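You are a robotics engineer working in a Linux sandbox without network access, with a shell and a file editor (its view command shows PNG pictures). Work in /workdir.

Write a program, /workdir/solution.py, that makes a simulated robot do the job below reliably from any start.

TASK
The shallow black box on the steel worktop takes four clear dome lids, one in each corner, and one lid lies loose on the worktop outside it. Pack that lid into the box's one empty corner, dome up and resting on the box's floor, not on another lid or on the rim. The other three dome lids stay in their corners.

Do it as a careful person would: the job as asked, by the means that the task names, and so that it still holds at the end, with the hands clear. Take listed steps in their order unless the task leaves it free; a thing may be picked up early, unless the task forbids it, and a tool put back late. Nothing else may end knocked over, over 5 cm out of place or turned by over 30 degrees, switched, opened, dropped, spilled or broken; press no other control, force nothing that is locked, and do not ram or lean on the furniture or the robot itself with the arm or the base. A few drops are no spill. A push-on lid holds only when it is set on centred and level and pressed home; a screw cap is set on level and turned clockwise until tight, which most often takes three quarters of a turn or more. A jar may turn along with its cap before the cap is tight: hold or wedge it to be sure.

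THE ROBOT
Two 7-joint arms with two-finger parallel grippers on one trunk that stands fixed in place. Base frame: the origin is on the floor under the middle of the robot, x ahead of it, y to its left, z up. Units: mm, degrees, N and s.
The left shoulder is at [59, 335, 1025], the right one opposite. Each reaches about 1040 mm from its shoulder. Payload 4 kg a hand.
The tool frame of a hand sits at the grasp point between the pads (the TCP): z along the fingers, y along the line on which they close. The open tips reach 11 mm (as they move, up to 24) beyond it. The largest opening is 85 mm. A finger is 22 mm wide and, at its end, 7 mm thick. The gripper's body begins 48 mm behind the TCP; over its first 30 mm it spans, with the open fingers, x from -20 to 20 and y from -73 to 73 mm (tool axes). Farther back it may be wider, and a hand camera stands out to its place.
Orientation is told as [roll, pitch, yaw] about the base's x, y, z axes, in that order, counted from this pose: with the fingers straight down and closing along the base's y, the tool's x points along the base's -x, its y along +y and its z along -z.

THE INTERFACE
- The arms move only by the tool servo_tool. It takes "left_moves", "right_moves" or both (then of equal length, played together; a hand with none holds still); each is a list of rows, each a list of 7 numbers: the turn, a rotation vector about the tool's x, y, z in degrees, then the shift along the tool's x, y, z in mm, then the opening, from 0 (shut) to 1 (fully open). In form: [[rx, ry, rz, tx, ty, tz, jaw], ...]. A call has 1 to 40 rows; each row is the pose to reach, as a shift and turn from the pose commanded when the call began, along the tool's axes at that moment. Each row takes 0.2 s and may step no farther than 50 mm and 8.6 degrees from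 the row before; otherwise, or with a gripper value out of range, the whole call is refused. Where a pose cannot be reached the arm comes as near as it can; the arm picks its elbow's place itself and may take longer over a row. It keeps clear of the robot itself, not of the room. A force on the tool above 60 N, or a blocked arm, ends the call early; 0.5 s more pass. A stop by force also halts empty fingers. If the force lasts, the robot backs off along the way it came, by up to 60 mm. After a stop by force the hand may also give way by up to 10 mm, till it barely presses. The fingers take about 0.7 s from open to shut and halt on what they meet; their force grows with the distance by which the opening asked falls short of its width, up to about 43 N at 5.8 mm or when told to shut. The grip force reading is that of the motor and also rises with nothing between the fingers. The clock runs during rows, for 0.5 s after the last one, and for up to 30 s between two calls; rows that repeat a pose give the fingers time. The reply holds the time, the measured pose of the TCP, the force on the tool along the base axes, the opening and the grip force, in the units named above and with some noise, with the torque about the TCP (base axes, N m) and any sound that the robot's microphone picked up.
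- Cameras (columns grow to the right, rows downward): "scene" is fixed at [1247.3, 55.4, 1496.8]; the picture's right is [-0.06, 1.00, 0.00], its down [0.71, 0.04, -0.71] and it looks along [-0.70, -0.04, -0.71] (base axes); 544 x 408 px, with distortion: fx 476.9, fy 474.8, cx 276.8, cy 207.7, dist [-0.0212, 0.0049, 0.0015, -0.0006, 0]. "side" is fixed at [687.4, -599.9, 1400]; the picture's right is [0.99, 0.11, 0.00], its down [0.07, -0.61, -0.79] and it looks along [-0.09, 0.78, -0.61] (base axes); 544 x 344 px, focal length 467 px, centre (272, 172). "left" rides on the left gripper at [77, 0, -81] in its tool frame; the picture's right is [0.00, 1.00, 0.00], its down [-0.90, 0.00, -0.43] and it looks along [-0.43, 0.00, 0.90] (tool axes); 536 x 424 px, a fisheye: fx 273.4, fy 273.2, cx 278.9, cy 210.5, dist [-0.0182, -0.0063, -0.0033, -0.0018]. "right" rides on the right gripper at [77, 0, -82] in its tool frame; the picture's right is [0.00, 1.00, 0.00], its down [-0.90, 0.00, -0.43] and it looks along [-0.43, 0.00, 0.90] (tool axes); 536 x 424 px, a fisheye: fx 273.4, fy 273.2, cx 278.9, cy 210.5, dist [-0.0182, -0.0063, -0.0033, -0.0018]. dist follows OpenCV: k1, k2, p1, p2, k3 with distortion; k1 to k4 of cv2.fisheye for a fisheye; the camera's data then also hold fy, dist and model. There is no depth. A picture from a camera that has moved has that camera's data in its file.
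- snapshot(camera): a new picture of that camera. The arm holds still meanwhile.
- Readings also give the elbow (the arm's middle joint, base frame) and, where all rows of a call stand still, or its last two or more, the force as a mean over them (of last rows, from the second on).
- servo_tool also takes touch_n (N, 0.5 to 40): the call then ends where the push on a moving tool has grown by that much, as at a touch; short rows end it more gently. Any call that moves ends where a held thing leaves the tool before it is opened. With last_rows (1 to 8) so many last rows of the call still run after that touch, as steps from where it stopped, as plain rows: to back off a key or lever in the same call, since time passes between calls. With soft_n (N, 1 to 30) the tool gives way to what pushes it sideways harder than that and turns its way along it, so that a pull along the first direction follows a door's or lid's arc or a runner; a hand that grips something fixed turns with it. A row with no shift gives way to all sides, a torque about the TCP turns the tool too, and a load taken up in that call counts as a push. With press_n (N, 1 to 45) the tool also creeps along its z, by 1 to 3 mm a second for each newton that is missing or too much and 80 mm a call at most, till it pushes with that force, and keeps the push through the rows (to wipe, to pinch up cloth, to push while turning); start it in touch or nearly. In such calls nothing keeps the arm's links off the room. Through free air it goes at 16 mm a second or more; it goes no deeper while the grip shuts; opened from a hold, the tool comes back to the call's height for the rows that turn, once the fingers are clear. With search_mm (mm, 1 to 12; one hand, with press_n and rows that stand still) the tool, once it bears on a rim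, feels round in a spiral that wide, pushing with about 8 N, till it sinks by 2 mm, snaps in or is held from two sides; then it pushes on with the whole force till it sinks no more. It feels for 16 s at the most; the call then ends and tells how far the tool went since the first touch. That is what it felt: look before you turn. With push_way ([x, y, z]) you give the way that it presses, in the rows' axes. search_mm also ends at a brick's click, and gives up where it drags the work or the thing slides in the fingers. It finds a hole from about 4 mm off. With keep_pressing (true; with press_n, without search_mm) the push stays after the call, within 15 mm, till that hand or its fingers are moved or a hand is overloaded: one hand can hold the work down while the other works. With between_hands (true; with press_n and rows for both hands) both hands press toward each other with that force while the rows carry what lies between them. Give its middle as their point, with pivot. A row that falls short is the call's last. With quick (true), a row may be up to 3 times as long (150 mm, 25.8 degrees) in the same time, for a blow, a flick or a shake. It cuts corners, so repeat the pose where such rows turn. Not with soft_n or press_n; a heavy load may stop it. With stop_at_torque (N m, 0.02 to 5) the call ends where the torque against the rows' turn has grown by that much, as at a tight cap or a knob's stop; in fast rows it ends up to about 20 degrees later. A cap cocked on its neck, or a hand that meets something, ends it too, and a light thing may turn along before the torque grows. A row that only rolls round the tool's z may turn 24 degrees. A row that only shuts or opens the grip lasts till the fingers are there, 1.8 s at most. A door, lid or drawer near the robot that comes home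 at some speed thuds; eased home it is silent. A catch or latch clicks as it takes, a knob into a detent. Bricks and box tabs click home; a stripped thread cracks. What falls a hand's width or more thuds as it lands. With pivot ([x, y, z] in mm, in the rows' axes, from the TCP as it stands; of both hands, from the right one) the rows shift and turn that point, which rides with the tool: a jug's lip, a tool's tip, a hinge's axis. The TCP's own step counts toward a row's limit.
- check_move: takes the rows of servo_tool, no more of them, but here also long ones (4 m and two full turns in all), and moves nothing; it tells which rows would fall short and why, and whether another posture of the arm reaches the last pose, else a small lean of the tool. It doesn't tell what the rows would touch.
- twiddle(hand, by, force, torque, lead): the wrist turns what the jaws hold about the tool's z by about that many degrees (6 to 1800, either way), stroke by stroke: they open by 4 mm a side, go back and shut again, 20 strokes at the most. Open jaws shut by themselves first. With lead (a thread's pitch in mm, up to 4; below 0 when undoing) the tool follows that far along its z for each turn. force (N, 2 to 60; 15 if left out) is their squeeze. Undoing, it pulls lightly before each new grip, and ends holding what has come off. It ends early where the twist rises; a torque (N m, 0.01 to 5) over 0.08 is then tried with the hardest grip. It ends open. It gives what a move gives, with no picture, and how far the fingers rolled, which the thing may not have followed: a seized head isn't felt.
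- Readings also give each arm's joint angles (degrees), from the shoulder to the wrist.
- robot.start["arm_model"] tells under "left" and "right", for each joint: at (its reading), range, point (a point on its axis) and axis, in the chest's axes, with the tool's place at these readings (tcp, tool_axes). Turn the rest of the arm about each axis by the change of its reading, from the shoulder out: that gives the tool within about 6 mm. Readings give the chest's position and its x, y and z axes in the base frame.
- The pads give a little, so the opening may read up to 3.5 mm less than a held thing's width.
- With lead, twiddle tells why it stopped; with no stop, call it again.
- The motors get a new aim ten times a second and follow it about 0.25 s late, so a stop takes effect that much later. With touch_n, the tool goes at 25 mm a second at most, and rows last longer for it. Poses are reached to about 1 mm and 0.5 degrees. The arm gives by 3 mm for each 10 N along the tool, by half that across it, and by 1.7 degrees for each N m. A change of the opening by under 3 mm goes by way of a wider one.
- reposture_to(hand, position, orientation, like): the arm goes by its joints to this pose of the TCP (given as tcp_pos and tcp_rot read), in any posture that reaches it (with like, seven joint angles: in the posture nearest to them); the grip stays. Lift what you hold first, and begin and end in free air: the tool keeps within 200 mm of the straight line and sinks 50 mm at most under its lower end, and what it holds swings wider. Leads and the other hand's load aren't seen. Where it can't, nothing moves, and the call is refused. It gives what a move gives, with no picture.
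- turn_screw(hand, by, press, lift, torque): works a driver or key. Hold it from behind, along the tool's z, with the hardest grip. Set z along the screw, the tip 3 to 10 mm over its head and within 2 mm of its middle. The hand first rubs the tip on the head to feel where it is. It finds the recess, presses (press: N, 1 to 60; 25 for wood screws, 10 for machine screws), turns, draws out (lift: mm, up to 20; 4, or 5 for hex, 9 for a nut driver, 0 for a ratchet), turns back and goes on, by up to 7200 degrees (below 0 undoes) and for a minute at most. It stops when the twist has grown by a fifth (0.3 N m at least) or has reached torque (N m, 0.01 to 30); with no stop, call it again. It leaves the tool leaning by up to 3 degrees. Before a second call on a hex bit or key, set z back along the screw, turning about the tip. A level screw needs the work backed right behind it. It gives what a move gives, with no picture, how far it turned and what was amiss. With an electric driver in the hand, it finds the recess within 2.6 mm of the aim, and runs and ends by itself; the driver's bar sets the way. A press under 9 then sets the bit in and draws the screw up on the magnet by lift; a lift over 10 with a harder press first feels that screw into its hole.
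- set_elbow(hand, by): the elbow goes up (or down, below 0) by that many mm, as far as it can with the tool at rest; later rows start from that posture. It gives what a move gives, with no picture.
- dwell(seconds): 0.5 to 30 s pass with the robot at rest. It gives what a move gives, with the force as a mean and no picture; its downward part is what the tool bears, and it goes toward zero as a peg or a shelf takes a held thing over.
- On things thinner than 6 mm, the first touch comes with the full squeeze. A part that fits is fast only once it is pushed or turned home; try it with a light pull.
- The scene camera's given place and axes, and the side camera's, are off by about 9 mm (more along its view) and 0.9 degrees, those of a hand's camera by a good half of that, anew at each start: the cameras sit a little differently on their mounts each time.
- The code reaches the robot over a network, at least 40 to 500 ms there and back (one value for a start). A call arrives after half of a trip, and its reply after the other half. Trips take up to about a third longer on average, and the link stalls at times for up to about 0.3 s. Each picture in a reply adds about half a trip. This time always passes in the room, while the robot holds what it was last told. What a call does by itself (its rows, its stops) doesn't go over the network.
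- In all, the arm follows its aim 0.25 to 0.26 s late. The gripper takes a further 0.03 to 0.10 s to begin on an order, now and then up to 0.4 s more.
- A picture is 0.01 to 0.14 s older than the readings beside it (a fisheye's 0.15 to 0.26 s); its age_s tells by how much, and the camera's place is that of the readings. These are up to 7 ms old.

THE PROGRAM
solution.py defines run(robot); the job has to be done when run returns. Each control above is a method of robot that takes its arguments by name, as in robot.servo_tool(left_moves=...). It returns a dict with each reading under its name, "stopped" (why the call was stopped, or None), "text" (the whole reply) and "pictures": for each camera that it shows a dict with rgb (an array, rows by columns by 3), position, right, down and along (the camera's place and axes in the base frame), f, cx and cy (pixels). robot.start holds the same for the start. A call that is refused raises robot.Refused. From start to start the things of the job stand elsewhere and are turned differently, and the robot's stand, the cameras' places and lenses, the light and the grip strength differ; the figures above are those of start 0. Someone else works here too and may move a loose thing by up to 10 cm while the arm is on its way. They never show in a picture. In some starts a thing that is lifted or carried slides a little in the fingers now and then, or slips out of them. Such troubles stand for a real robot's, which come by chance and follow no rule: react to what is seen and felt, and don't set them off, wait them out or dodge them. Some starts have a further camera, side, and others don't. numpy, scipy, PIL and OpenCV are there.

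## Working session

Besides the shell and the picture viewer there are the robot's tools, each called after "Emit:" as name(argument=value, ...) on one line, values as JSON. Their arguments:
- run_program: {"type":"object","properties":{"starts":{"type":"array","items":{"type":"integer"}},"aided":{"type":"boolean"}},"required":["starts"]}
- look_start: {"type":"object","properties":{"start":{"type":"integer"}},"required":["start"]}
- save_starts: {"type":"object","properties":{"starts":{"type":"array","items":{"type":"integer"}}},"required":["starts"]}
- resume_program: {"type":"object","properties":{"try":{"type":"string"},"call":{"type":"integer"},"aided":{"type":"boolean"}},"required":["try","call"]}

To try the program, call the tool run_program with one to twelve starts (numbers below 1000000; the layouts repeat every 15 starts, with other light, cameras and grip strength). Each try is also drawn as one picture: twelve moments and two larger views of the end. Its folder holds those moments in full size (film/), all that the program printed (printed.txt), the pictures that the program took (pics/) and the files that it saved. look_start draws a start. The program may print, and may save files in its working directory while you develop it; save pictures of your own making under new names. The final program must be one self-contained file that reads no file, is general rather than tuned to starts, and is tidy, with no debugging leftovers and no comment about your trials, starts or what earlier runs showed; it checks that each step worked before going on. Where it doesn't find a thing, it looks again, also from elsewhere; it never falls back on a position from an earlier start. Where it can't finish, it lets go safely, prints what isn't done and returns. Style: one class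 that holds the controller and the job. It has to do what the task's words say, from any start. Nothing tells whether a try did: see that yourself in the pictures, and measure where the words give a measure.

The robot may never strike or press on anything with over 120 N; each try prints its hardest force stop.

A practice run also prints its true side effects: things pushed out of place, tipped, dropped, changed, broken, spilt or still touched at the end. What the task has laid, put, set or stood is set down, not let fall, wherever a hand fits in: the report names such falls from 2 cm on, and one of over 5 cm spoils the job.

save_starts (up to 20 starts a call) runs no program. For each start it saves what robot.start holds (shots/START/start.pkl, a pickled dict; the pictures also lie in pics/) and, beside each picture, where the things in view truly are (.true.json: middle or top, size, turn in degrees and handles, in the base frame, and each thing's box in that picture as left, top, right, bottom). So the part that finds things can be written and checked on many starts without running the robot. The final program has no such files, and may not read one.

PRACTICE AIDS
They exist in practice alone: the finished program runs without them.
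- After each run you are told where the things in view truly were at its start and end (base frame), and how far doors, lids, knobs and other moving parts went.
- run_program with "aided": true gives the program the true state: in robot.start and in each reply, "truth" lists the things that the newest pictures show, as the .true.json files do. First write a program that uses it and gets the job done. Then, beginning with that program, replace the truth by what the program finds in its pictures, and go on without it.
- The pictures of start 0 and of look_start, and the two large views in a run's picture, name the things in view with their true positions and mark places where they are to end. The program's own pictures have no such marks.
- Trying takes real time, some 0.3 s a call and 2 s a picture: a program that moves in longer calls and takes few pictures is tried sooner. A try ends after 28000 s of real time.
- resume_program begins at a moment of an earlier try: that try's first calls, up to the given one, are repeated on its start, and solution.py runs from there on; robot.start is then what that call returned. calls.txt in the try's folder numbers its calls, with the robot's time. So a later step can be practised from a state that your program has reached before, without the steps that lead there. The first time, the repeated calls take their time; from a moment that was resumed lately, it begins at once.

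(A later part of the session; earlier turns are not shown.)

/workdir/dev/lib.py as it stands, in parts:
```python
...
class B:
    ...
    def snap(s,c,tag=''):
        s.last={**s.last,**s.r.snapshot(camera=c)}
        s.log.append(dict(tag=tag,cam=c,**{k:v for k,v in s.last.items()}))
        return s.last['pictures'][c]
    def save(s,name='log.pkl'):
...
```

Emit:
run_program(starts=[4,8,9,10,11,12,13,14,15], aided=true)

```text
start 4: the program ran to its end; ended at 26 s after 16 calls; force stops 0; side effects: none; picture: runs/006_start4/film.png
truly, at the start (base frame, mm): dome lid middle [777.0, -207.0, 822.0], turned 65.0 degrees; lid caddy middle [792.0, 77.0, 818.0], turned 7.0 degrees; dome lid middle [732.0, 120.0, 825.0], turned 6.0 degrees
truly, at the end (base frame, mm): dome lid middle [859.0, -222.0, 822.0], turned 61.0 degrees; lid caddy middle [792.0, 77.0, 818.0], turned 7.0 degrees; dome lid middle [732.0, 120.0, 825.0], turned 6.0 degrees; dome lid middle [841.0, 133.0, 825.0], turned 6.0 degrees; dome lid middle [852.0, 34.0, 825.0], turned 6.0 degrees; coffee dripper middle [1099.0, 66.0, 946.0], turned -160.0 degrees; glass coffee server middle [1095.0, 58.0, 856.0], turned -140.0 degrees; coffee cup middle [811.0, -637.0, 834.0], turned -178.0 degrees
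truly, parts that move: kettle switch turns from 0 (shut) to 14 (open) degrees: 0 at the start, 0 to 0 on the way, 0 at the end; kettle lid turns from 0 (shut) to 82 (open) degrees: -0 at the start, -0 to -0 on the way, -0 at the end

start 8: the program ran to its end; ended at 24 s after 16 calls; force stops 0; side effects: none; picture: runs/006_start8/film.png
truly, at the start (base frame, mm): dome lid middle [801.0, -279.0, 822.0], turned 141.0 degrees; lid caddy middle [823.0, -28.0, 818.0], turned 7.0 degrees; coffee cup middle [811.0, -587.0, 834.0], turned -178.0 degrees
truly, at the end (base frame, mm): dome lid middle [791.0, -352.0, 822.0], turned 141.0 degrees; lid caddy middle [823.0, -28.0, 818.0], turned 7.0 degrees; dome lid middle [762.0, 15.0, 825.0], turned 7.0 degrees; dome lid middle [884.0, -71.0, 825.0], turned 7.0 degrees; dome lid middle [872.0, 28.0, 825.0], turned 7.0 degrees; kettle switch middle [1057.0, -117.0, 838.0], turned to 0.0 degrees (shut 0.0, open 14.0); coffee dripper middle [1100.0, 116.0, 946.0], turned -160.0 degrees; kettle lid middle [1165.0, -139.0, 1015.0], turned to -0.0 degrees (shut 0.0, open 82.0); glass coffee server middle [1095.0, 107.0, 856.0], turned -140.0 degrees; kettle middle [1146.0, -161.0, 914.0], turned -130.0 degrees
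truly, parts that move: kettle switch turns from 0 (shut) to 14 (open) degrees: 0 at the start, 0 to 0 on the way, 0 at the end; kettle lid turns from 0 (shut) to 82 (open) degrees: -0 at the start, -0 to -0 on the way, -0 at the end

start 9: the program ran to its end; ended at 28 s after 16 calls; force stops 0; side effects: none; picture: runs/006_start9/film.png
truly, at the start (base frame, mm): dome lid middle [840.0, -368.0, 822.0], turned -126.0 degrees; lid caddy middle [888.0, 62.0, 818.0], turned 124.0 degrees; dome lid middle [816.0, 79.0, 825.0], turned 124.0 degrees
truly, at the end (base frame, mm): dome lid middle [840.0, -368.0, 822.0], turned -126.0 degrees; lid caddy middle [888.0, 62.0, 818.0], turned 124.0 degrees; dome lid middle [816.0, 79.0, 825.0], turned 124.0 degrees; dome lid middle [898.0, 135.0, 825.0], turned 124.0 degrees; dome lid middle [878.0, -12.0, 825.0], turned 124.0 degrees; coffee dripper middle [1149.0, 66.0, 946.0], turned -160.0 degrees; glass coffee server middle [1145.0, 57.0, 856.0], turned -140.0 degrees; kettle switch middle [1107.0, -167.0, 838.0], turned to 0.0 degrees (shut 0.0, open 14.0)
truly, parts that move: kettle switch turns from 0 (shut) to 14 (open) degrees: 0 at the start, 0 to 0 on the way, 0 at the end; second bar cabinet drawer slides from 0 (shut) to 475 (open) mm: 0 at the start, 0 to 0 on the way, 0 at the end

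start 10: the program ran to its end; ended at 26 s after 16 calls; force stops 0; side effects: none; picture: runs/006_start10/film.png
truly, at the start (base frame, mm): dome lid middle [931.0, -135.0, 822.0], turned 10.0 degrees; lid caddy middle [829.0, 334.0, 818.0], turned 123.0 degrees; dome lid middle [757.0, 353.0, 825.0], turned 123.0 degrees; dome lid middle [817.0, 261.0, 825.0], turned 123.0 degrees
truly, at the end (base frame, mm): dome lid middle [931.0, -135.0, 822.0], turned 10.0 degrees; lid caddy middle [829.0, 334.0, 818.0], turned 123.0 degrees; dome lid middle [757.0, 353.0, 825.0], turned 123.0 degrees; dome lid middle [817.0, 261.0, 825.0], turned 123.0 degrees; dome lid middle [841.0, 407.0, 825.0], turned 123.0 degrees; coffee cup middle [811.0, -587.0, 834.0], turned -178.0 degrees; coffee dripper middle [1100.0, 116.0, 946.0], turned -160.0 degrees
truly, parts that move: kettle switch turns from 0 (shut) to 14 (open) degrees: 0 at the start, 0 to 0 on the way, 0 at the end; kettle lid turns from 0 (shut) to 82 (open) degrees: -0 at the start, -0 to -0 on the way, -0 at the end

start 11: the program ran to its end; ended at 28 s after 16 calls; force stops 0; side effects: none; picture: runs/006_start11/film.png
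truly, at the start (base frame, mm): dome lid middle [777.0, -5.0, 822.0], turned 40.0 degrees; lid caddy middle [837.0, 239.0, 818.0], turned -172.0 degrees; dome lid middle [776.0, 281.0, 825.0], turned -172.0 degrees
truly, at the end (base frame, mm): dome lid middle [776.0, -76.0, 822.0], turned 38.0 degrees; lid caddy middle [837.0, 239.0, 818.0], turned -172.0 degrees; dome lid middle [776.0, 281.0, 825.0], turned -172.0 degrees; dome lid middle [790.0, 182.0, 825.0], turned -172.0 degrees; dome lid middle [899.0, 197.0, 825.0], turned -172.0 degrees; coffee dripper middle [1100.0, 116.0, 946.0], turned -160.0 degrees; coffee cup middle [811.0, -587.0, 834.0], turned -178.0 degrees; glass coffee server middle [1095.0, 107.0, 856.0], turned -140.0 degrees
truly, parts that move: kettle switch turns from 0 (shut) to 14 (open) degrees: 0 at the start, 0 to 0 on the way, 0 at the end

start 12: the program ran to its end; ended at 19 s after 16 calls; force stops 0; side effects: none; picture: runs/006_start12/film.png
truly, at the start (base frame, mm): dome lid middle [802.0, 63.0, 822.0], turned -37.0 degrees; lid caddy middle [832.0, 321.0, 818.0], turned 94.0 degrees; dome lid middle [779.0, 373.0, 825.0], turned 94.0 degrees; dome lid middle [786.0, 263.0, 825.0], turned 94.0 degrees
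truly, at the end (base frame, mm): dome lid middle [782.0, -25.0, 822.0], turned -38.0 degrees; lid caddy middle [832.0, 321.0, 818.0], turned 94.0 degrees; dome lid middle [779.0, 373.0, 825.0], turned 94.0 degrees; dome lid middle [786.0, 263.0, 825.0], turned 94.0 degrees; dome lid middle [878.0, 379.0, 825.0], turned 94.0 degrees; coffee cup middle [811.0, -587.0, 834.0], turned -178.0 degrees; coffee dripper middle [1099.0, 116.0, 946.0], turned -160.0 degrees
truly, parts that move: kettle switch turns from 0 (shut) to 14 (open) degrees: 0 at the start, 0 to 0 on the way, 0 at the end

start 13: the program ran to its end; ended at 21 s after 16 calls; force stops 0; side effects: none; picture: runs/006_start13/film.png
truly, at the start (base frame, mm): dome lid middle [812.0, -91.0, 822.0], turned -71.0 degrees; lid caddy middle [830.0, 290.0, 818.0], turned -159.0 degrees; dome lid middle [761.0, 316.0, 825.0], turned -159.0 degrees; dome lid middle [797.0, 223.0, 825.0], turned -159.0 degrees
truly, at the end (base frame, mm): dome lid middle [757.0, -160.0, 822.0], turned -74.0 degrees; lid caddy middle [830.0, 290.0, 818.0], turned -159.0 degrees; dome lid middle [761.0, 316.0, 825.0], turned -159.0 degrees; dome lid middle [797.0, 223.0, 825.0], turned -159.0 degrees; dome lid middle [899.0, 264.0, 825.0], turned -159.0 degrees; coffee cup middle [811.0, -637.0, 834.0], turned -178.0 degrees; coffee dripper middle [1099.0, 66.0, 946.0], turned -160.0 degrees; lemon middle [1074.0, 538.0, 850.0]
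truly, parts that move: kettle switch turns from 0 (shut) to 14 (open) degrees: 0 at the start, 0 to 0 on the way, 0 at the end; kettle lid turns from 0 (shut) to 82 (open) degrees: -0 at the start, -0 to -0 on the way, -0 at the end

start 14: the program ran to its end; ended at 29 s after 16 calls; force stops 0; side effects: none; picture: runs/006_start14/film.png
truly, at the start (base frame, mm): dome lid middle [785.0, -311.0, 822.0], turned 65.0 degrees; lid caddy middle [871.0, 220.0, 818.0], turned -96.0 degrees
truly, at the end (base frame, mm): dome lid middle [785.0, -311.0, 822.0], turned 65.0 degrees; lid caddy middle [871.0, 220.0, 818.0], turned -96.0 degrees; dome lid middle [815.0, 171.0, 825.0], turned -96.0 degrees; dome lid middle [927.0, 269.0, 825.0], turned -96.0 degrees; dome lid middle [915.0, 160.0, 825.0], turned -96.0 degrees; coffee dripper middle [1100.0, 116.0, 946.0], turned -160.0 degrees; glass coffee server middle [1095.0, 107.0, 856.0], turned -140.0 degrees; coffee cup middle [811.0, -587.0, 834.0], turned -178.0 degrees
truly, parts that move: kettle switch turns from 0 (shut) to 14 (open) degrees: 0 at the start, 0 to 0 on the way, 0 at the end

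start 15: the program ran to its end; ended at 22 s after 16 calls; force stops 0; side effects: none; picture: runs/006_start15/film.png
truly, at the start (base frame, mm): dome lid middle [820.0, -122.0, 822.0], turned -117.0 degrees; lid caddy middle [802.0, 164.0, 818.0], turned 2.0 degrees; dome lid middle [745.0, 212.0, 825.0], turned 2.0 degrees
truly, at the end (base frame, mm): dome lid middle [731.0, -157.0, 822.0], turned -115.0 degrees; lid caddy middle [802.0, 164.0, 818.0], turned 2.0 degrees; dome lid middle [745.0, 212.0, 825.0], turned 2.0 degrees; dome lid middle [855.0, 216.0, 825.0], turned 2.0 degrees; dome lid middle [859.0, 116.0, 825.0], turned 2.0 degrees; coffee dripper middle [1049.0, 66.0, 946.0], turned -160.0 degrees; glass coffee server middle [1045.0, 57.0, 856.0], turned -140.0 degrees; coffee cup middle [761.0, -637.0, 834.0], turned -178.0 degrees
truly, parts that move: kettle switch turns from 0 (shut) to 14 (open) degrees: 0 at the start, 0 to 0 on the way, 0 at the end; kettle lid turns from 0 (shut) to 82 (open) degrees: -0 at the start, -0 to -0 on the way, -0 at the end
```

```bash
cd /workdir; cat > dev/data.py <<'E'
import pickle,glob,numpy as np,cv2,re
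def logs(pat='runs/00[56]_start*/log.pkl'):
    out=[]
    for f in sorted(glob.glob('/workdir/'+pat),key=lambda f:int(re.search(r'start(\d+)',f).group(1))):
        out.append((int(re.search(r'start(\d+)',f).group(1)),pickle.load(open(f,'rb'))))
    return out
def sheet(ims,name,cols=4,scale=1):
    H=max(i.shape[0] for i in ims);W=max(i.shape[1] for i in ims)
    rows=-(-len(ims)//cols); S=np.zeros((rows*H,cols*W,3),np.uint8)
    for k,i in enumerate(ims):
        if i.ndim==2: i=np.dstack([i]*3)
        S[k//cols*H:k//cols*H+i.shape[0],k%cols*W:k%cols*W+i.shape[1]]=i
    if scale!=1: S=cv2.resize(S,None,fx=scale,fy=scale,interpolation=cv2.INTER_AREA)
    cv2.imwrite('/workdir/viz/'+name,S[:,:,::-1])
E
cd dev; python3 - <<'E'
from data import *
ims=[]
for n,L in logs():
    e=L[2]; im=e['pictures'][e['cam']]['rgb'].copy(); cv2.putText(im,str(n),(5,25),0,0.8,(255,255,0),2); ims.append(im)
sheet(ims,'z.png',4,0.8)
E
```

```text
(no output)
```

View /workdir/viz/z.png

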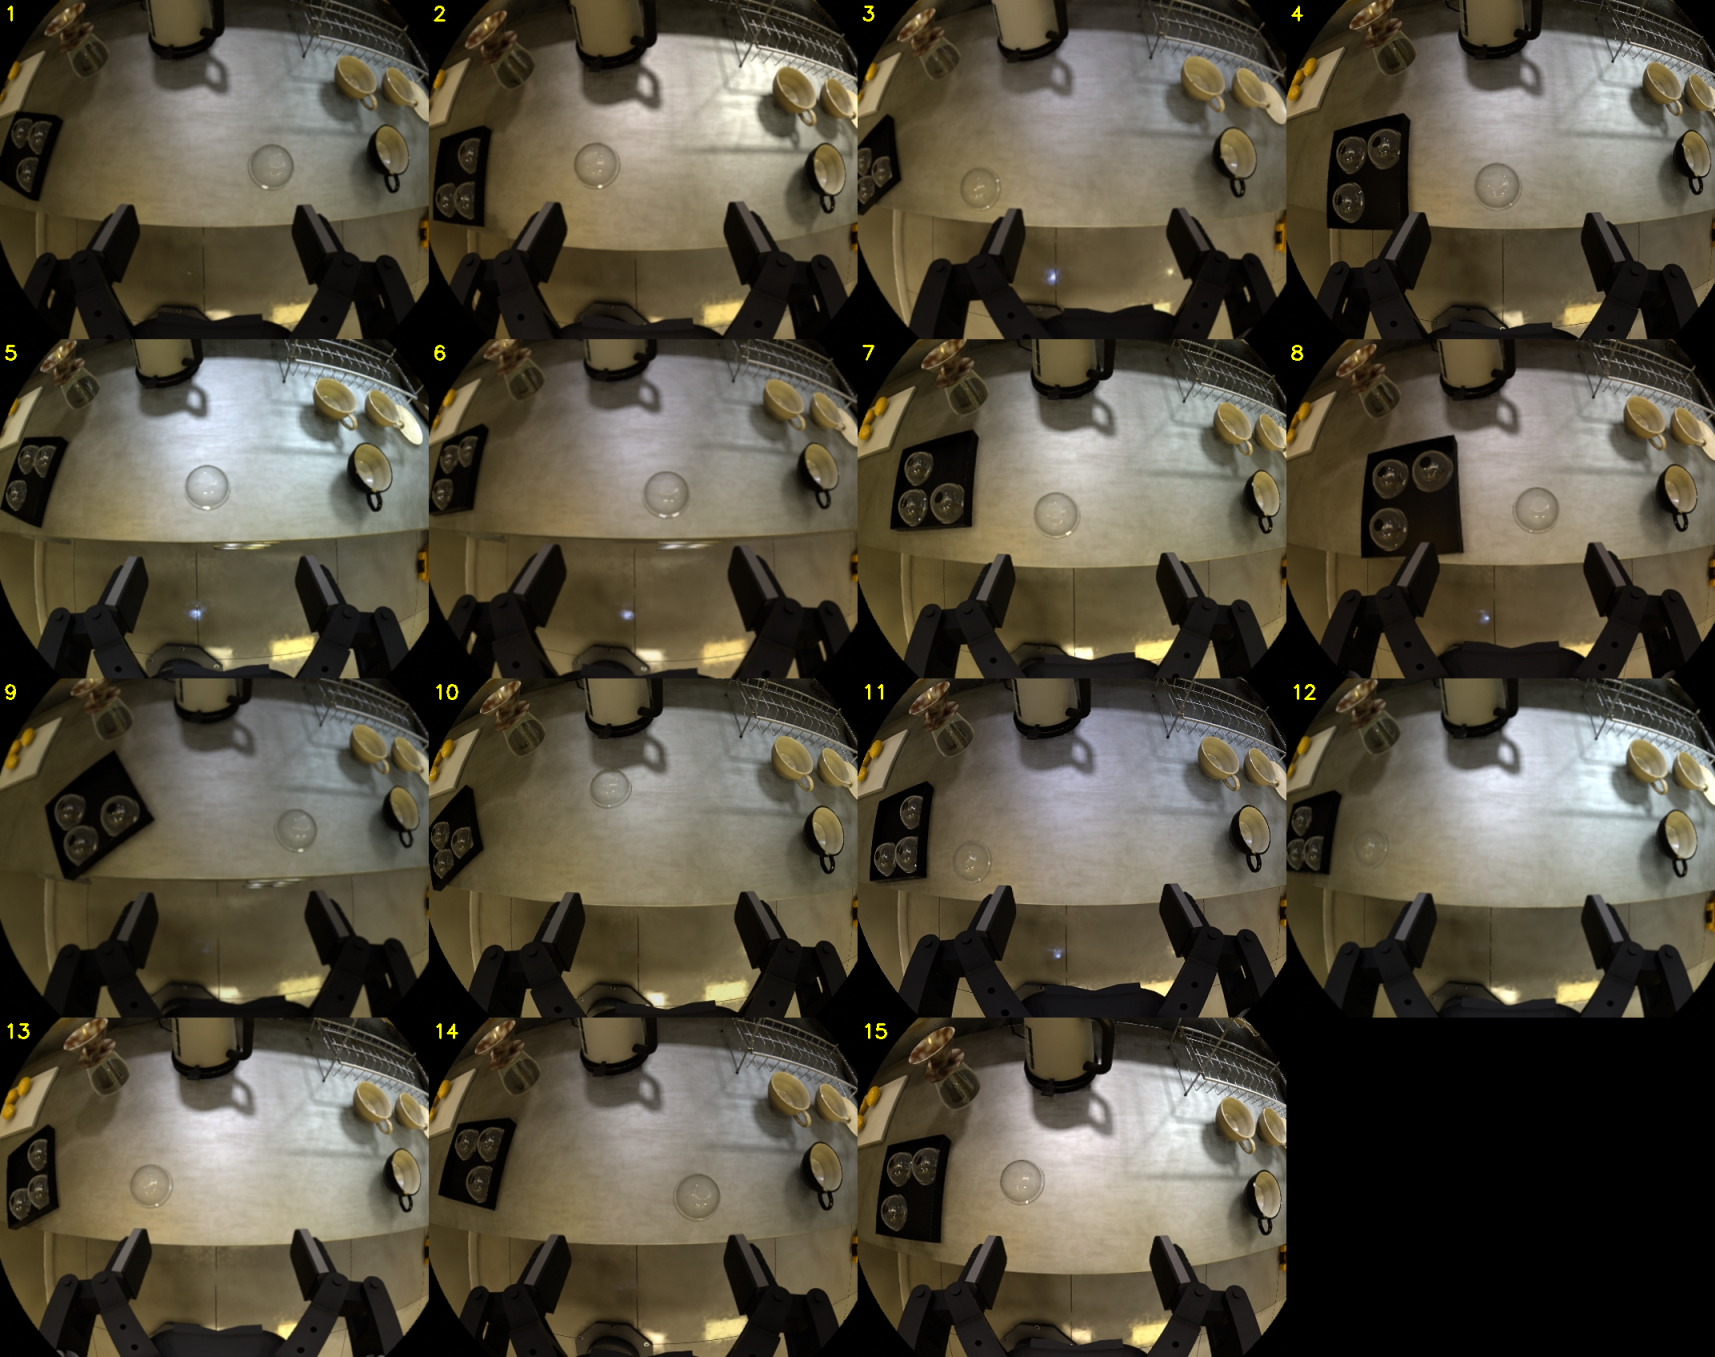

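```bash
cd /workdir/dev; python3 - <<'E'
from data import *
ims=[]
for n,L in logs():
    if n in (2,6,9,10,12,15):
      for k in (3,4,5,6):
        e=L[k]; im=e['pictures'][e['cam']]['rgb'].copy(); cv2.putText(im,str(n),(5,25),0,0.8,(255,255,0),2); ims.append(im)
sheet(ims,'z.png',4,0.66)
for n,L in logs():
    p=L[0]['pictures']['left']; print(n,p['rgb'].shape,p['f'],p['fy'],p['cx'],p['cy'],p['dist'],p['model'])
E
```

```text
1 (424, 536, 3) 273.4 273.2 278.9 210.5 [-0.0182 -0.0063 -0.0033 -0.0018] fisheye
2 (424, 536, 3) 273.4 273.2 278.9 210.5 [-0.0182 -0.0063 -0.0033 -0.0018] fisheye
3 (424, 536, 3) 273.4 273.2 278.9 210.5 [-0.0182 -0.0063 -0.0033 -0.0018] fisheye
4 (424, 536, 3) 273.4 273.2 278.9 210.5 [-0.0182 -0.0063 -0.0033 -0.0018] fisheye
5 (424, 536, 3) 273.4 273.2 278.9 210.5 [-0.0182 -0.0063 -0.0033 -0.0018] fisheye
6 (424, 536, 3) 273.4 273.2 278.9 210.5 [-0.0182 -0.0063 -0.0033 -0.0018] fisheye
7 (424, 536, 3) 273.4 273.2 278.9 210.5 [-0.0182 -0.0063 -0.0033 -0.0018] fisheye
8 (424, 536, 3) 273.4 273.2 278.9 210.5 [-0.0182 -0.0063 -0.0033 -0.0018] fisheye
9 (424, 536, 3) 273.4 273.2 278.9 210.5 [-0.0182 -0.0063 -0.0033 -0.0018] fisheye
10 (424, 536, 3) 273.4 273.2 278.9 210.5 [-0.0182 -0.0063 -0.0033 -0.0018] fisheye
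11 (424, 536, 3) 273.4 273.2 278.9 210.5 [-0.0182 -0.0063 -0.0033 -0.0018] fisheye
12 (424, 536, 3) 273.4 273.2 278.9 210.5 [-0.0182 -0.0063 -0.0033 -0.0018] fisheye
13 (424, 536, 3) 273.4 273.2 278.9 210.5 [-0.0182 -0.0063 -0.0033 -0.0018] fisheye
14 (424, 536, 3) 273.4 273.2 278.9 210.5 [-0.0182 -0.0063 -0.0033 -0.0018] fisheye
15 (424, 536, 3) 273.4 273.2 278.9 210.5 [-0.0182 -0.0063 -0.0033 -0.0018] fisheye
```

View /workdir/viz/z.png

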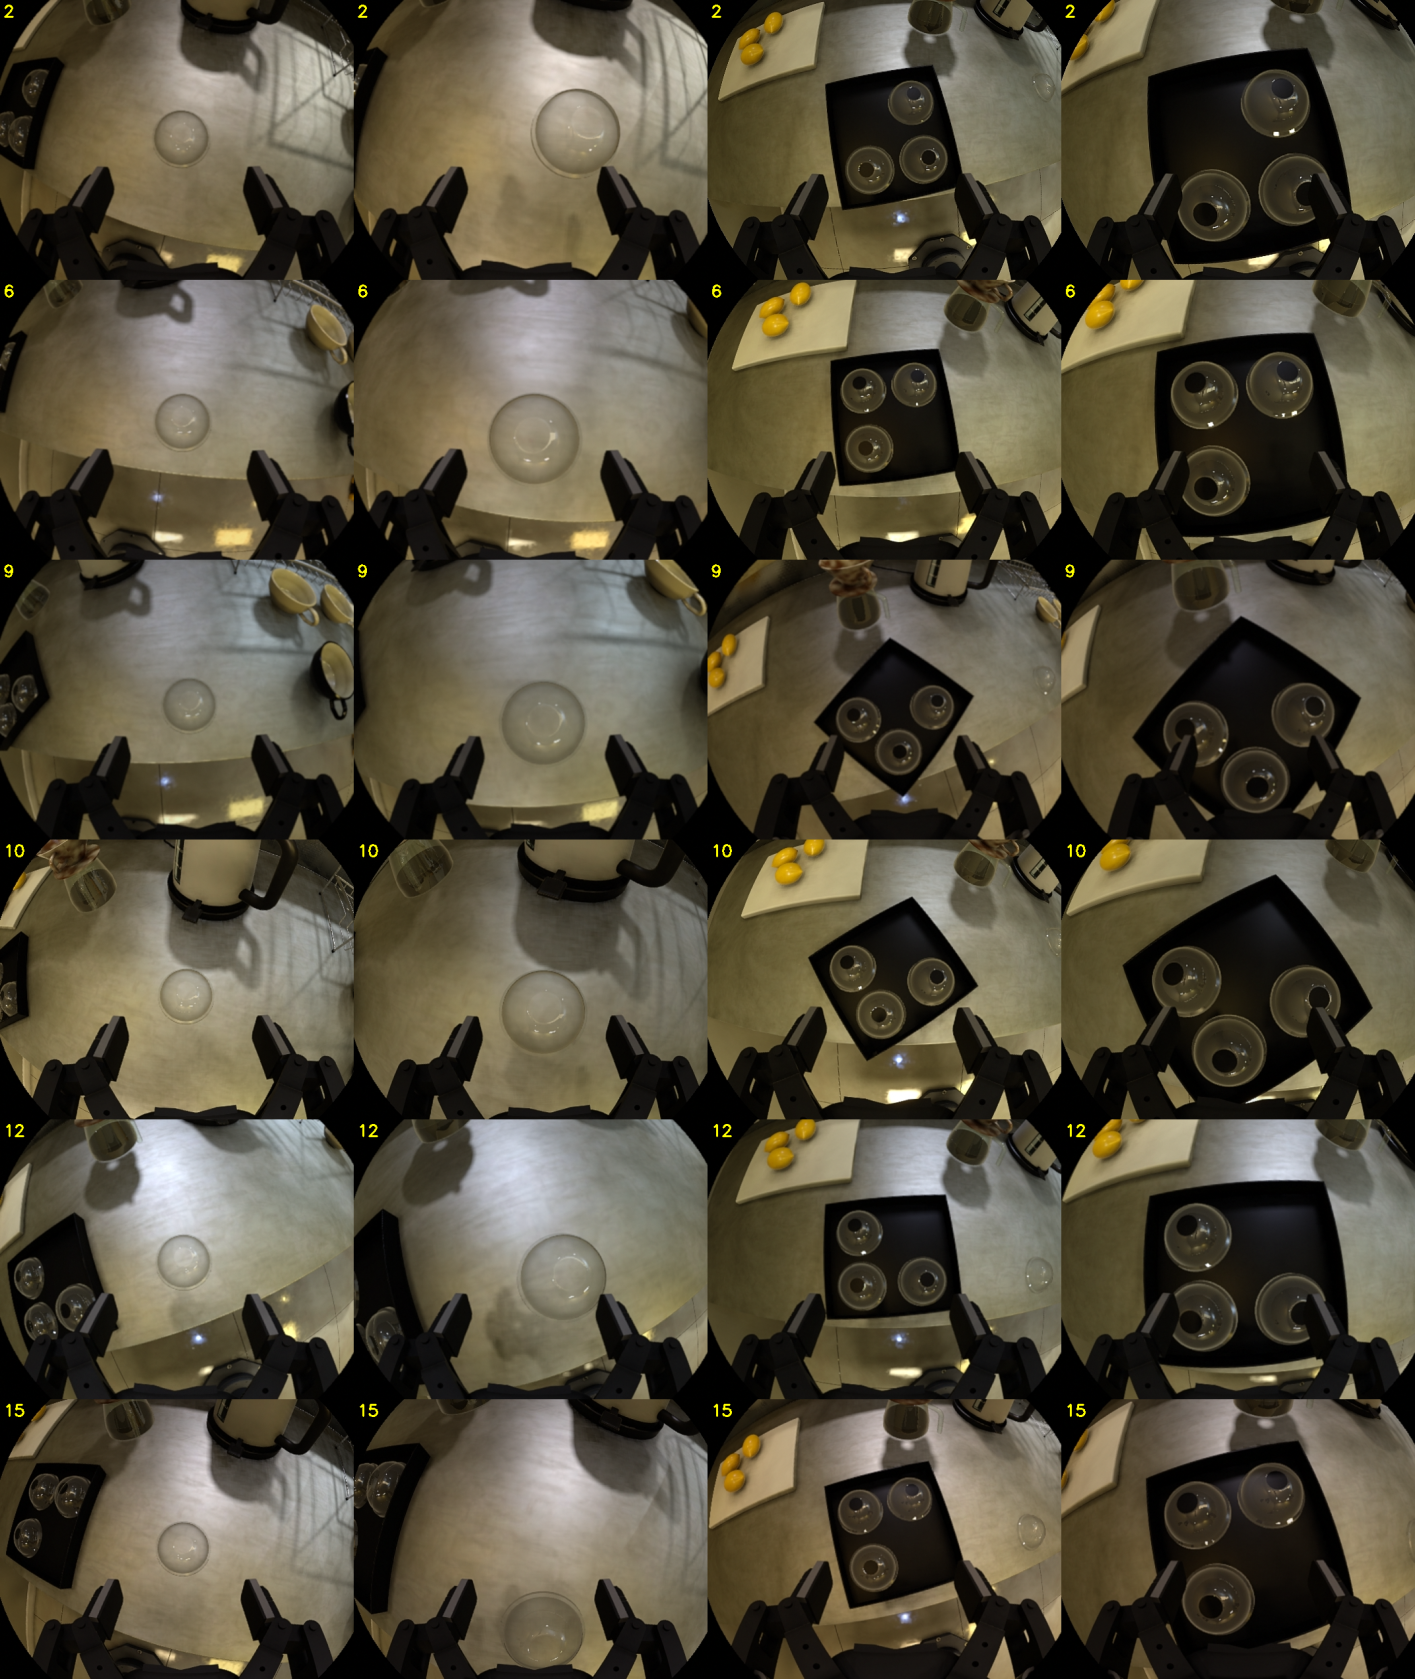

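```bash
cd /workdir/dev; cat >> data.py <<'E'
from scipy.spatial.transform import Rotation as Rot
R0=np.diag([-1.,1.,-1.])
def tool(e,h):
    return np.array(e[h+'_tcp_pos'],float), Rot.from_euler('xyz',e[h+'_tcp_rot'],degrees=True).as_matrix()@R0
def proj(p,X,pos=None,A=None):
    pos=p['position'] if pos is None else pos
    A=np.array([p['right'],p['down'],p['along']]) if A is None else A
    c=(np.asarray(X)-pos)@A.T
    r=np.hypot(c[...,0],c[...,1])+1e-9; th=np.arctan2(r,c[...,2]); k=p['dist']
    d=th*(1+k[0]*th**2+k[1]*th**4+k[2]*th**6+k[3]*th**8)/r
    return np.stack([p['cx']+p['f']*d*c[...,0],p['cy']+p['fy']*d*c[...,1]],-1)
E
python3 - <<'E'
from data import *
ims=[]
for n,L in logs():
    for k in (4,5):
        e=L[k];h=e['cam'];p=e['pictures'][h]; t,R=tool(e,h)
        if n<4: print(n,h,(R.T@(p['position']-t)).round(1),(np.array([p['right'],p['down'],p['along']])@R).round(3).tolist(),e[h+'_opening'])
    if n in (3,6,10):
        e=L[4];h=e['cam'];p=e['pictures'][h]; t,R=tool(e,h)
        S=4; im=cv2.resize((255*(p['rgb'][235:375,100:460]/255.)**.6).astype(np.uint8),None,fx=S,fy=S,interpolation=cv2.INTER_CUBIC)
        for sg in (-1,1):
            P=np.array([[x,sg*y,z] for x in(-11,11) for y in (42.6,49.6) for z in (-26.5,11)])
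            for u in proj(p,t+P@R.T): cv2.circle(im,tuple(np.round((u-[100,235]+.5)*S-.5).astype(int)),3,(255,0,0),-1)
        ims.append(im)
sheet(ims,'z.png',1,0.8)
E
```

```text
1 right [ 78.   -0.2 -81. ] [[0.0, 1.0, -0.001], [-0.902, -0.0, -0.431], [-0.431, 0.001, 0.902]] 85.3
1 left [ 77.6   0.1 -81.9] [[-0.0, 1.0, -0.002], [-0.903, -0.001, -0.43], [-0.43, 0.001, 0.903]] 85.2
2 right [ 77.7  -0.8 -81.2] [[0.001, 1.0, 0.0], [-0.902, 0.001, -0.432], [-0.432, -0.0, 0.902]] 85.2
2 left [ 76.8   0.  -82.7] [[0.001, 1.0, -0.0], [-0.902, 0.001, -0.431], [-0.431, 0.0, 0.902]] 85.3
3 right [ 75.4   0.3 -81.9] [[0.001, 1.0, 0.002], [-0.902, 0.001, -0.432], [-0.432, -0.001, 0.902]] 85.2
3 left [ 77.8   0.9 -82.2] [[0.001, 1.0, 0.002], [-0.903, 0.002, -0.43], [-0.43, -0.002, 0.903]] 85.3
```

View /workdir/viz/z.png

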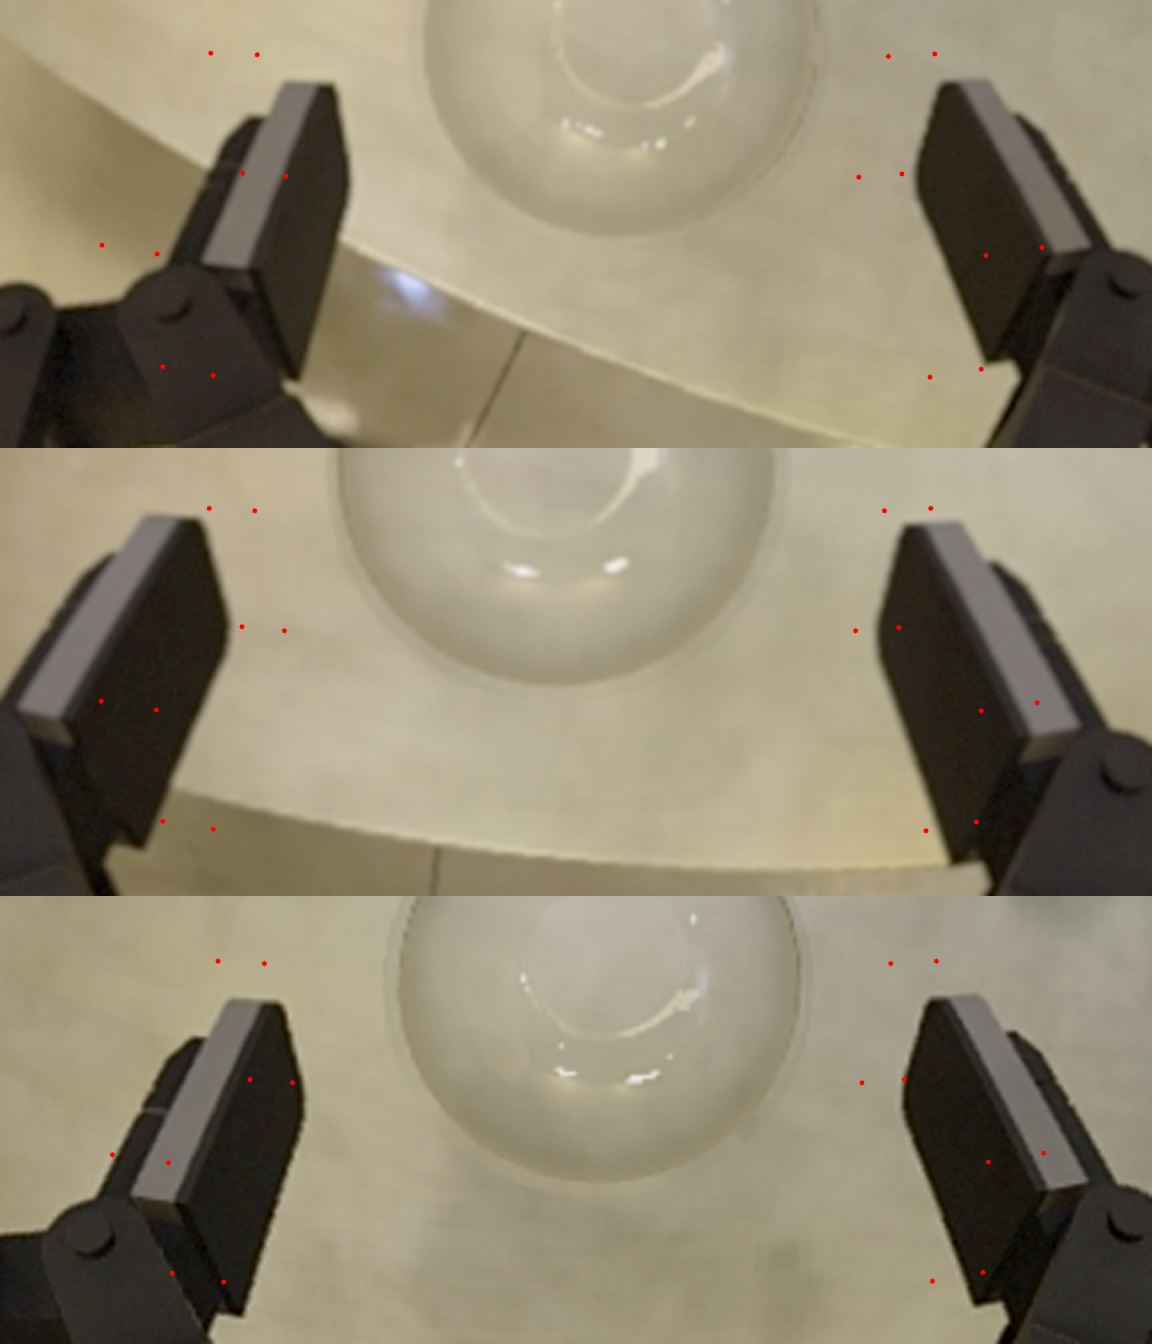

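```bash
cd /workdir/dev; cat > vis.py <<'E'
import numpy as np, cv2
from types import SimpleNamespace as NS
from scipy.spatial.transform import Rotation as Rot
from scipy.optimize import least_squares
from scipy.ndimage import map_coordinates
def project(v,X):
    c=(np.asarray(X)-v.pos)@v.axes.T
    r=np.hypot(c[...,0],c[...,1])+1e-9; th=np.arctan2(r,c[...,2]); k=v.dist; t2=th*th
    d=th*(1+t2*(k[0]+t2*(k[1]+t2*(k[2]+t2*k[3]))))/r
    return c[...,:2]*d[...,None]*v.focal+v.centre
def sample(img,uv,fill=np.nan):
    return map_coordinates(img,[uv[...,1],uv[...,0]],order=1,cval=fill)
def make(p,t,R):
    g=cv2.GaussianBlur(p['rgb'].astype(np.float32).mean(2),(0,0),0.7)
    pos=np.array(p['position']);axes=np.array([p['right'],p['down'],p['along']])
    return NS(grey=g,rgb=p['rgb'],pos=pos,axes=axes,focal=np.array([p['f'],p['fy']]),centre=np.array([p['cx'],p['cy']]),dist=p['dist'],t=t,R=R)
def remount(v,m):
    w=NS(**vars(v)); w.pos=v.pos+v.R@m[:3]; w.axes=v.axes@Rot.from_rotvec(v.R@m[3:],degrees=True).as_matrix().T
    return w
def pad_outline(op,G=(11,11,7,-26.5,0)):
    hw,tip,th,base,dy=G
    y=op/2+dy; P=[];N=[]
    for s in(-1,1):
        for a,b,n,k in [((hw-3,y,tip),(-hw+3,y,tip),(0,-1,0),8),((-hw,y,tip-3),(-hw,y,base+6),(0,-1,0),8),((hw,y+1.5,tip),(hw,y+th-2,tip),(0,0,1),5),((hw,y+th,tip-2),(hw,y+th,tip-5),(0,1,0),2)]:
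            P+=list(np.linspace(a,b,k)*[1,s,1]); N+=[np.array(n)*[1,s,1]]*k
    return np.array(P),np.array(N,float)
def normals(v,P,N,T=None):
    uv=project(v,P); n=project(v,P+N*.5)-uv
    if T is not None:
        t=project(v,P+T*.5)-uv; t/=np.linalg.norm(t,axis=1)[:,None]; n-=t*np.sum(n*t,1)[:,None]
    return uv,n/np.linalg.norm(n,axis=1)[:,None]
def edges(img,uv,n,reach):
    s=np.arange(-reach-1,reach+1.01,.25)
    prof=sample(img,uv[:,None]+s[:,None]*n[:,None])
    g=np.nan_to_num(prof[:,8:]-prof[:,:-8],nan=-99)
    i=g.argmax(1); k=np.arange(len(i))
    return s[4:-4][i],g[k,i]
def calibrate(views,op,G=(11,11,7,-26.5,0)):
    P,N=pad_outline(op,G)
    T=np.gradient(P,axis=0)
    T=np.array([P[i+1]-P[i] if i+1<len(P) and np.linalg.norm(P[i+1]-P[i])<4.5 and np.count_nonzero(np.abs(P[i+1]-P[i])>1e-6)==1 else P[i]-P[i-1] for i in range(len(P))]); T/=np.linalg.norm(T,axis=1)[:,None]
    v=views[0]; R=v.R
    W=v.t+P@R.T
    uv,n=normals(v,W,N@R.T,T@R.T)
    img=v.grey
    g=np.arange(-15,15.1,1.)
    S=np.stack(np.meshgrid(g,g,g,indexing='ij'),-1).reshape(-1,3)
    U=project(v,W[None]-(S@R.T)[:,None])
    L=np.log(img+8)
    sc=np.nan_to_num(np.clip(sample(L,U+2.5*n)-sample(L,U-2.5*n),-.5,.6)).mean(1)
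    m=np.r_[S[sc.argmax()],0,0,0]
    for reach in (4,2.5,1.5):
        uv=project(remount(v,m),W); d,st=edges(img,uv,n,reach); tg=uv+d[:,None]*n; ok=st>6
        f=lambda m:np.r_[np.sum((project(remount(v,m),W)-tg)*n,1)[ok]/.5,m[:3]/4,m[3:]/.35]
        r=least_squares(f,m,loss='soft_l1'); m=r.x
    return m,sc.max(),r.fun[:-6]*.5,tg,ok
E
python3 - <<'E'
from data import *
from vis import *
np.set_printoptions(precision=2,suppress=True,linewidth=150)
ims=[];RES=[]
for n,L in logs():
    for k in (1,2,3,4,5):
        e=L[k];h=e['cam'];v=make(e['pictures'][h],*tool(e,h))
        m,sc,res,tg,ok=calibrate([v],e[h+'_opening'])
        if n<5: print(n,k,h,m,round(sc,2),res.std().round(2),ok.sum())
        if ok.all() and k==4: RES.append(res)
print(np.mean(RES,0)); print(np.std(RES,0))
E
```

```text
1 1 left [-6.78  2.9   0.68 -0.38  2.39  0.37] 0.58 0.88 46
1 2 right [-9.23  4.08  0.79 -0.33  3.04 -0.01] 0.57 0.85 46
1 3 right [-8.84  3.37  0.82 -0.4   3.08 -0.08] 0.59 0.91 46
1 4 right [-10.03   4.16   0.26  -0.35   3.47  -0.05] 0.58 0.9 46
1 5 left [-4.6   3.22  4.48  0.12  0.37  0.67] 0.37 0.59 33
2 1 left [-4.97  0.75  5.47 -0.17  2.33  0.23] 0.57 1.02 46
2 2 right [-10.35   3.9    5.02  -0.42   2.11   0.11] 0.56 0.94 46
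2 3 right [-11.19   4.14   4.55  -0.36   2.2    0.11] 0.56 0.94 46
2 4 right [-11.04   4.53   4.62  -0.41   2.2    0.19] 0.56 1.0 46
2 5 left [-3.73 -0.05  7.43 -0.02  1.34  0.03] 0.51 0.97 42
3 1 left [-4.3  -0.69 -2.   -0.22  1.5  -0.59] 0.54 0.73 43
3 2 right [ -0.4  -10.1   -4.37   0.21   2.54  -0.15] 0.59 0.85 46
3 3 right [  0.24 -10.76  -3.85   0.05   2.07  -0.54] 0.51 0.88 41
3 4 right [ 0.59 -9.69 -4.66  0.14  2.66 -0.08] 0.59 0.84 46
3 5 left [-4.4   1.21 -1.67  0.1   1.95  0.12] 0.59 0.86 46
4 1 left [-4.75  6.92 12.9   0.21  1.06  1.67] 0.36 1.04 36
4 2 right [-5.2   2.36  0.73  0.15  3.49  0.14] 0.54 0.94 44
4 3 right [-5.22  1.81  1.49  0.08  3.05  0.04] 0.56 0.94 45
4 4 right [-4.21  1.34  1.64  0.06  2.6  -0.03] 0.57 0.96 46
4 5 left [-5.33  4.64 12.36 -0.2   2.54  0.06] 0.52 1.09 46
[-0.78 -0.91 -0.96 -0.99 -1.11 -1.24 -0.95 -0.    1.34  1.26  1.1   0.97  0.67  0.6   0.32  0.08  0.78  0.92  0.97  0.8   0.83 -0.6  -0.56 -0.88
 -0.96 -1.06 -1.13 -1.21 -1.24 -0.97 -0.02  1.36  1.22  1.16  0.83  0.73  0.47  0.3   0.17  1.    1.06  1.    0.61  0.66 -0.7  -0.62]
[0.23 0.21 0.26 0.27 0.25 0.26 0.3  0.25 0.2  0.23 0.25 0.29 0.24 0.17 0.23 0.16 0.27 0.25 0.3  0.25 0.26 0.24 0.15 0.33 0.28 0.26 0.31 0.23 0.26
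 0.23 0.2  0.24 0.21 0.2  0.17 0.24 0.18 0.21 0.17 0.24 0.26 0.25 0.26 0.22 0.28 0.21]
```

```bash
cd /workdir/dev; cat >> vis.py <<'E'
def rz(a):
    c,s=np.cos(np.radians(a)),np.sin(np.radians(a)); return np.array([[c,-s,0],[s,c,0],[0,0,1]])
def box_outline(v,b,dims=(115,105,36),z0=800):
    hx,hy,H=dims; A=rz(b[2]); c=(v.pos-[b[0],b[1],z0])@A
    P=[];N=[];T=[]
    for ax,half,oh in((0,hx,hy),(1,hy,hx)):
        for s in(-1,1):
            n=np.zeros(3);n[ax]=s;t=np.zeros(3);t[1-ax]=1
            z=0 if s*c[ax]>half else 1
            for u in np.linspace(-.9,.9,24): P.append(n+t*u+[0,0,z]);N.append(n);T.append(t)
    return np.array(P),np.array(N),np.array(T)
def box_world(P,b,dims=(115,105,36),z0=800):
    return (P*dims)@rz(b[2]).T+[b[0],b[1],z0]
def gripmask(uv):
    return (uv[:,1]>240)&((uv[:,0]<225)|(uv[:,0]>335))|(uv[:,1]>365)|(np.hypot(uv[:,0]-279,uv[:,1]-210)>265)
E
cat > cal1.py <<'E'
from data import *
from vis import *
np.set_printoptions(precision=2,suppress=True,linewidth=150)
OUT={}
for n,L in logs():
    box=[t for t in L[0]['truth'] if t['name']=='lid caddy'][0]
    b0=np.array([*box['centre'][:2],box['yaw']])
    h=L[5]['cam']
    V=[make(e['pictures'][h],*tool(e,h)) for e in L[1:] if e['cam']==h and e['tag']!='dome lid']
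    x=np.r_[np.zeros(6),b0]
    for reach in (16,10,5,3,2):
        D=[]
        for v in V:
            w=remount(v,x[:6]); P,N,T=box_outline(w,x[6:]); A=rz(x[8])
            uv,nn=normals(w,box_world(P,x[6:]),N@A.T,T@A.T); d,st=edges(v.grey,uv,nn,reach); ok=(st>8)&~gripmask(uv)
            D.append((v,P[ok],nn[ok],(uv+d[:,None]*nn)[ok]))
        def f(x):
            return np.concatenate([np.sum((project(remount(v,x[:6]),box_world(P,x[6:9]))-tg)*nn,1)/.4 for v,P,nn,tg in D]+[x[:3]/5,x[3:6]/.5,(x[6:9]-b0)/.1])
        r=least_squares(f,x,loss='soft_l1'); x=r.x
    print(n,h,x[:6],x[6:]-b0,'res',(np.median(np.abs(r.fun[:-9]))*.4).round(2),(r.fun[:-9].mean()*.4).round(2),len(r.fun))
    OUT[n]=(h,x[:6])
pickle.dump(OUT,open('mounts.pkl','wb'))
E
python3 cal1.py
```

```text
1 left [-2.81  5.79  1.4   0.1  -0.21  0.78] [-0.   0.  -0.1] res 0.25 0.03 223
2 left [-3.78 -3.04  5.8  -0.76  0.13 -0.3 ] [-0.01  0.02  0.21] res 0.25 0.09 203
3 left [-3.16  2.4  -2.89  0.43  0.29 -0.18] [ 0.01 -0.    0.8 ] res 0.25 0.08 209
4 left [-3.3   3.97 12.63 -0.38  0.1   0.22] [ 0.04  0.   -0.61] res 0.24 0.05 199
5 left [-3.92 -0.72  4.81  0.01  0.14 -0.54] [-0.01  0.02 -0.11] res 0.26 0.15 228
6 left [-2.44 -3.78 -1.17 -0.31 -0.13  0.12] [ 0.02  0.   -0.54] res 0.26 -0.03 230
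7 left [ 2.33  2.62 -4.94  0.38  0.27 -0.48] [0.01 0.   0.02] res 0.24 0.04 227
8 right [-1.81  3.32 -3.92  0.62  0.35  0.52] [ 0.12  0.05 -0.24] res 0.28 0.15 196
9 left [ 10.41  -4.85 -13.73   0.07   0.41  -0.01] [ 0.14  0.04 -0.11] res 0.25 0.14 217
10 left [-5.03  0.64  2.84  0.32 -0.03 -0.76] [0.  0.  0.4] res 0.25 0.01 216
11 left [-3.83 -1.52  0.52  0.   -0.34 -0.18] [ 0.02 -0.01 -0.04] res 0.25 0.04 220
12 left [ 2.25  4.56  4.5   0.05 -0.76  0.8 ] [ 0.01 -0.   -0.86] res 0.27 -0.02 210
13 left [-0.61 -3.01  1.33  0.74  0.07 -1.81] [0.   0.01 2.03] res 0.29 0.09 218
14 left [ 1.32 -1.77  2.62  0.03 -0.43 -0.05] [ 0.01  0.   -0.14] res 0.25 0.06 224
15 left [-7.02 -1.22 -4.46  0.18 -0.41 -0.39] [ 0.01 -0.01  0.51] res 0.25 0.06 215
```

```bash
cd /workdir/dev; cat > cal2.py <<'E'
from data import *
from vis import *
np.set_printoptions(precision=2,suppress=True,linewidth=150)
M=pickle.load(open('mounts.pkl','rb'))
# back-project measured outline points onto model planes
ims=[];acc=[];cnt=0
for n,L in logs():
    h,m=M[n]
    e=[e for e in L[1:] if e['cam']==h and e['tag']=='lid caddy'][0]
    v=remount(make(e['pictures'][h],*tool(e,h)),m)
    S=8
    y,z=np.meshgrid(np.arange(25,75,1/S),np.arange(20,-45,-1/S))
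    x,z2=np.meshgrid(np.arange(-25,25,1/S),np.arange(20,-45,-1/S))
    row=[]
    for s in(-1,1):
        row.append(sample(v.grey,project(v,v.t+np.stack([np.full_like(y,11),s*y,z],-1)@v.R.T),0))
        row.append(sample(v.grey,project(v,v.t+np.stack([x,np.full_like(y,s*42.6),z2],-1)@v.R.T),0))
    acc.append(np.hstack(row))
a=np.mean(acc,0); a=(255*(a/a.max())**.6).astype(np.uint8); a=np.dstack([a]*3)
for k in range(4):
    for zz in (11,0,-26.5): a[int((20-zz)*8),k*400:(k+1)*400]=(255,0,0)
    for u in ((42.6-25,49.6-25) if k%2==0 else (14,36)): a[:,k*400+int(u*8)]=(255,0,0)
sheet([a],'z.png',1)
E
python3 cal2.py
```

```text
(no output)
```

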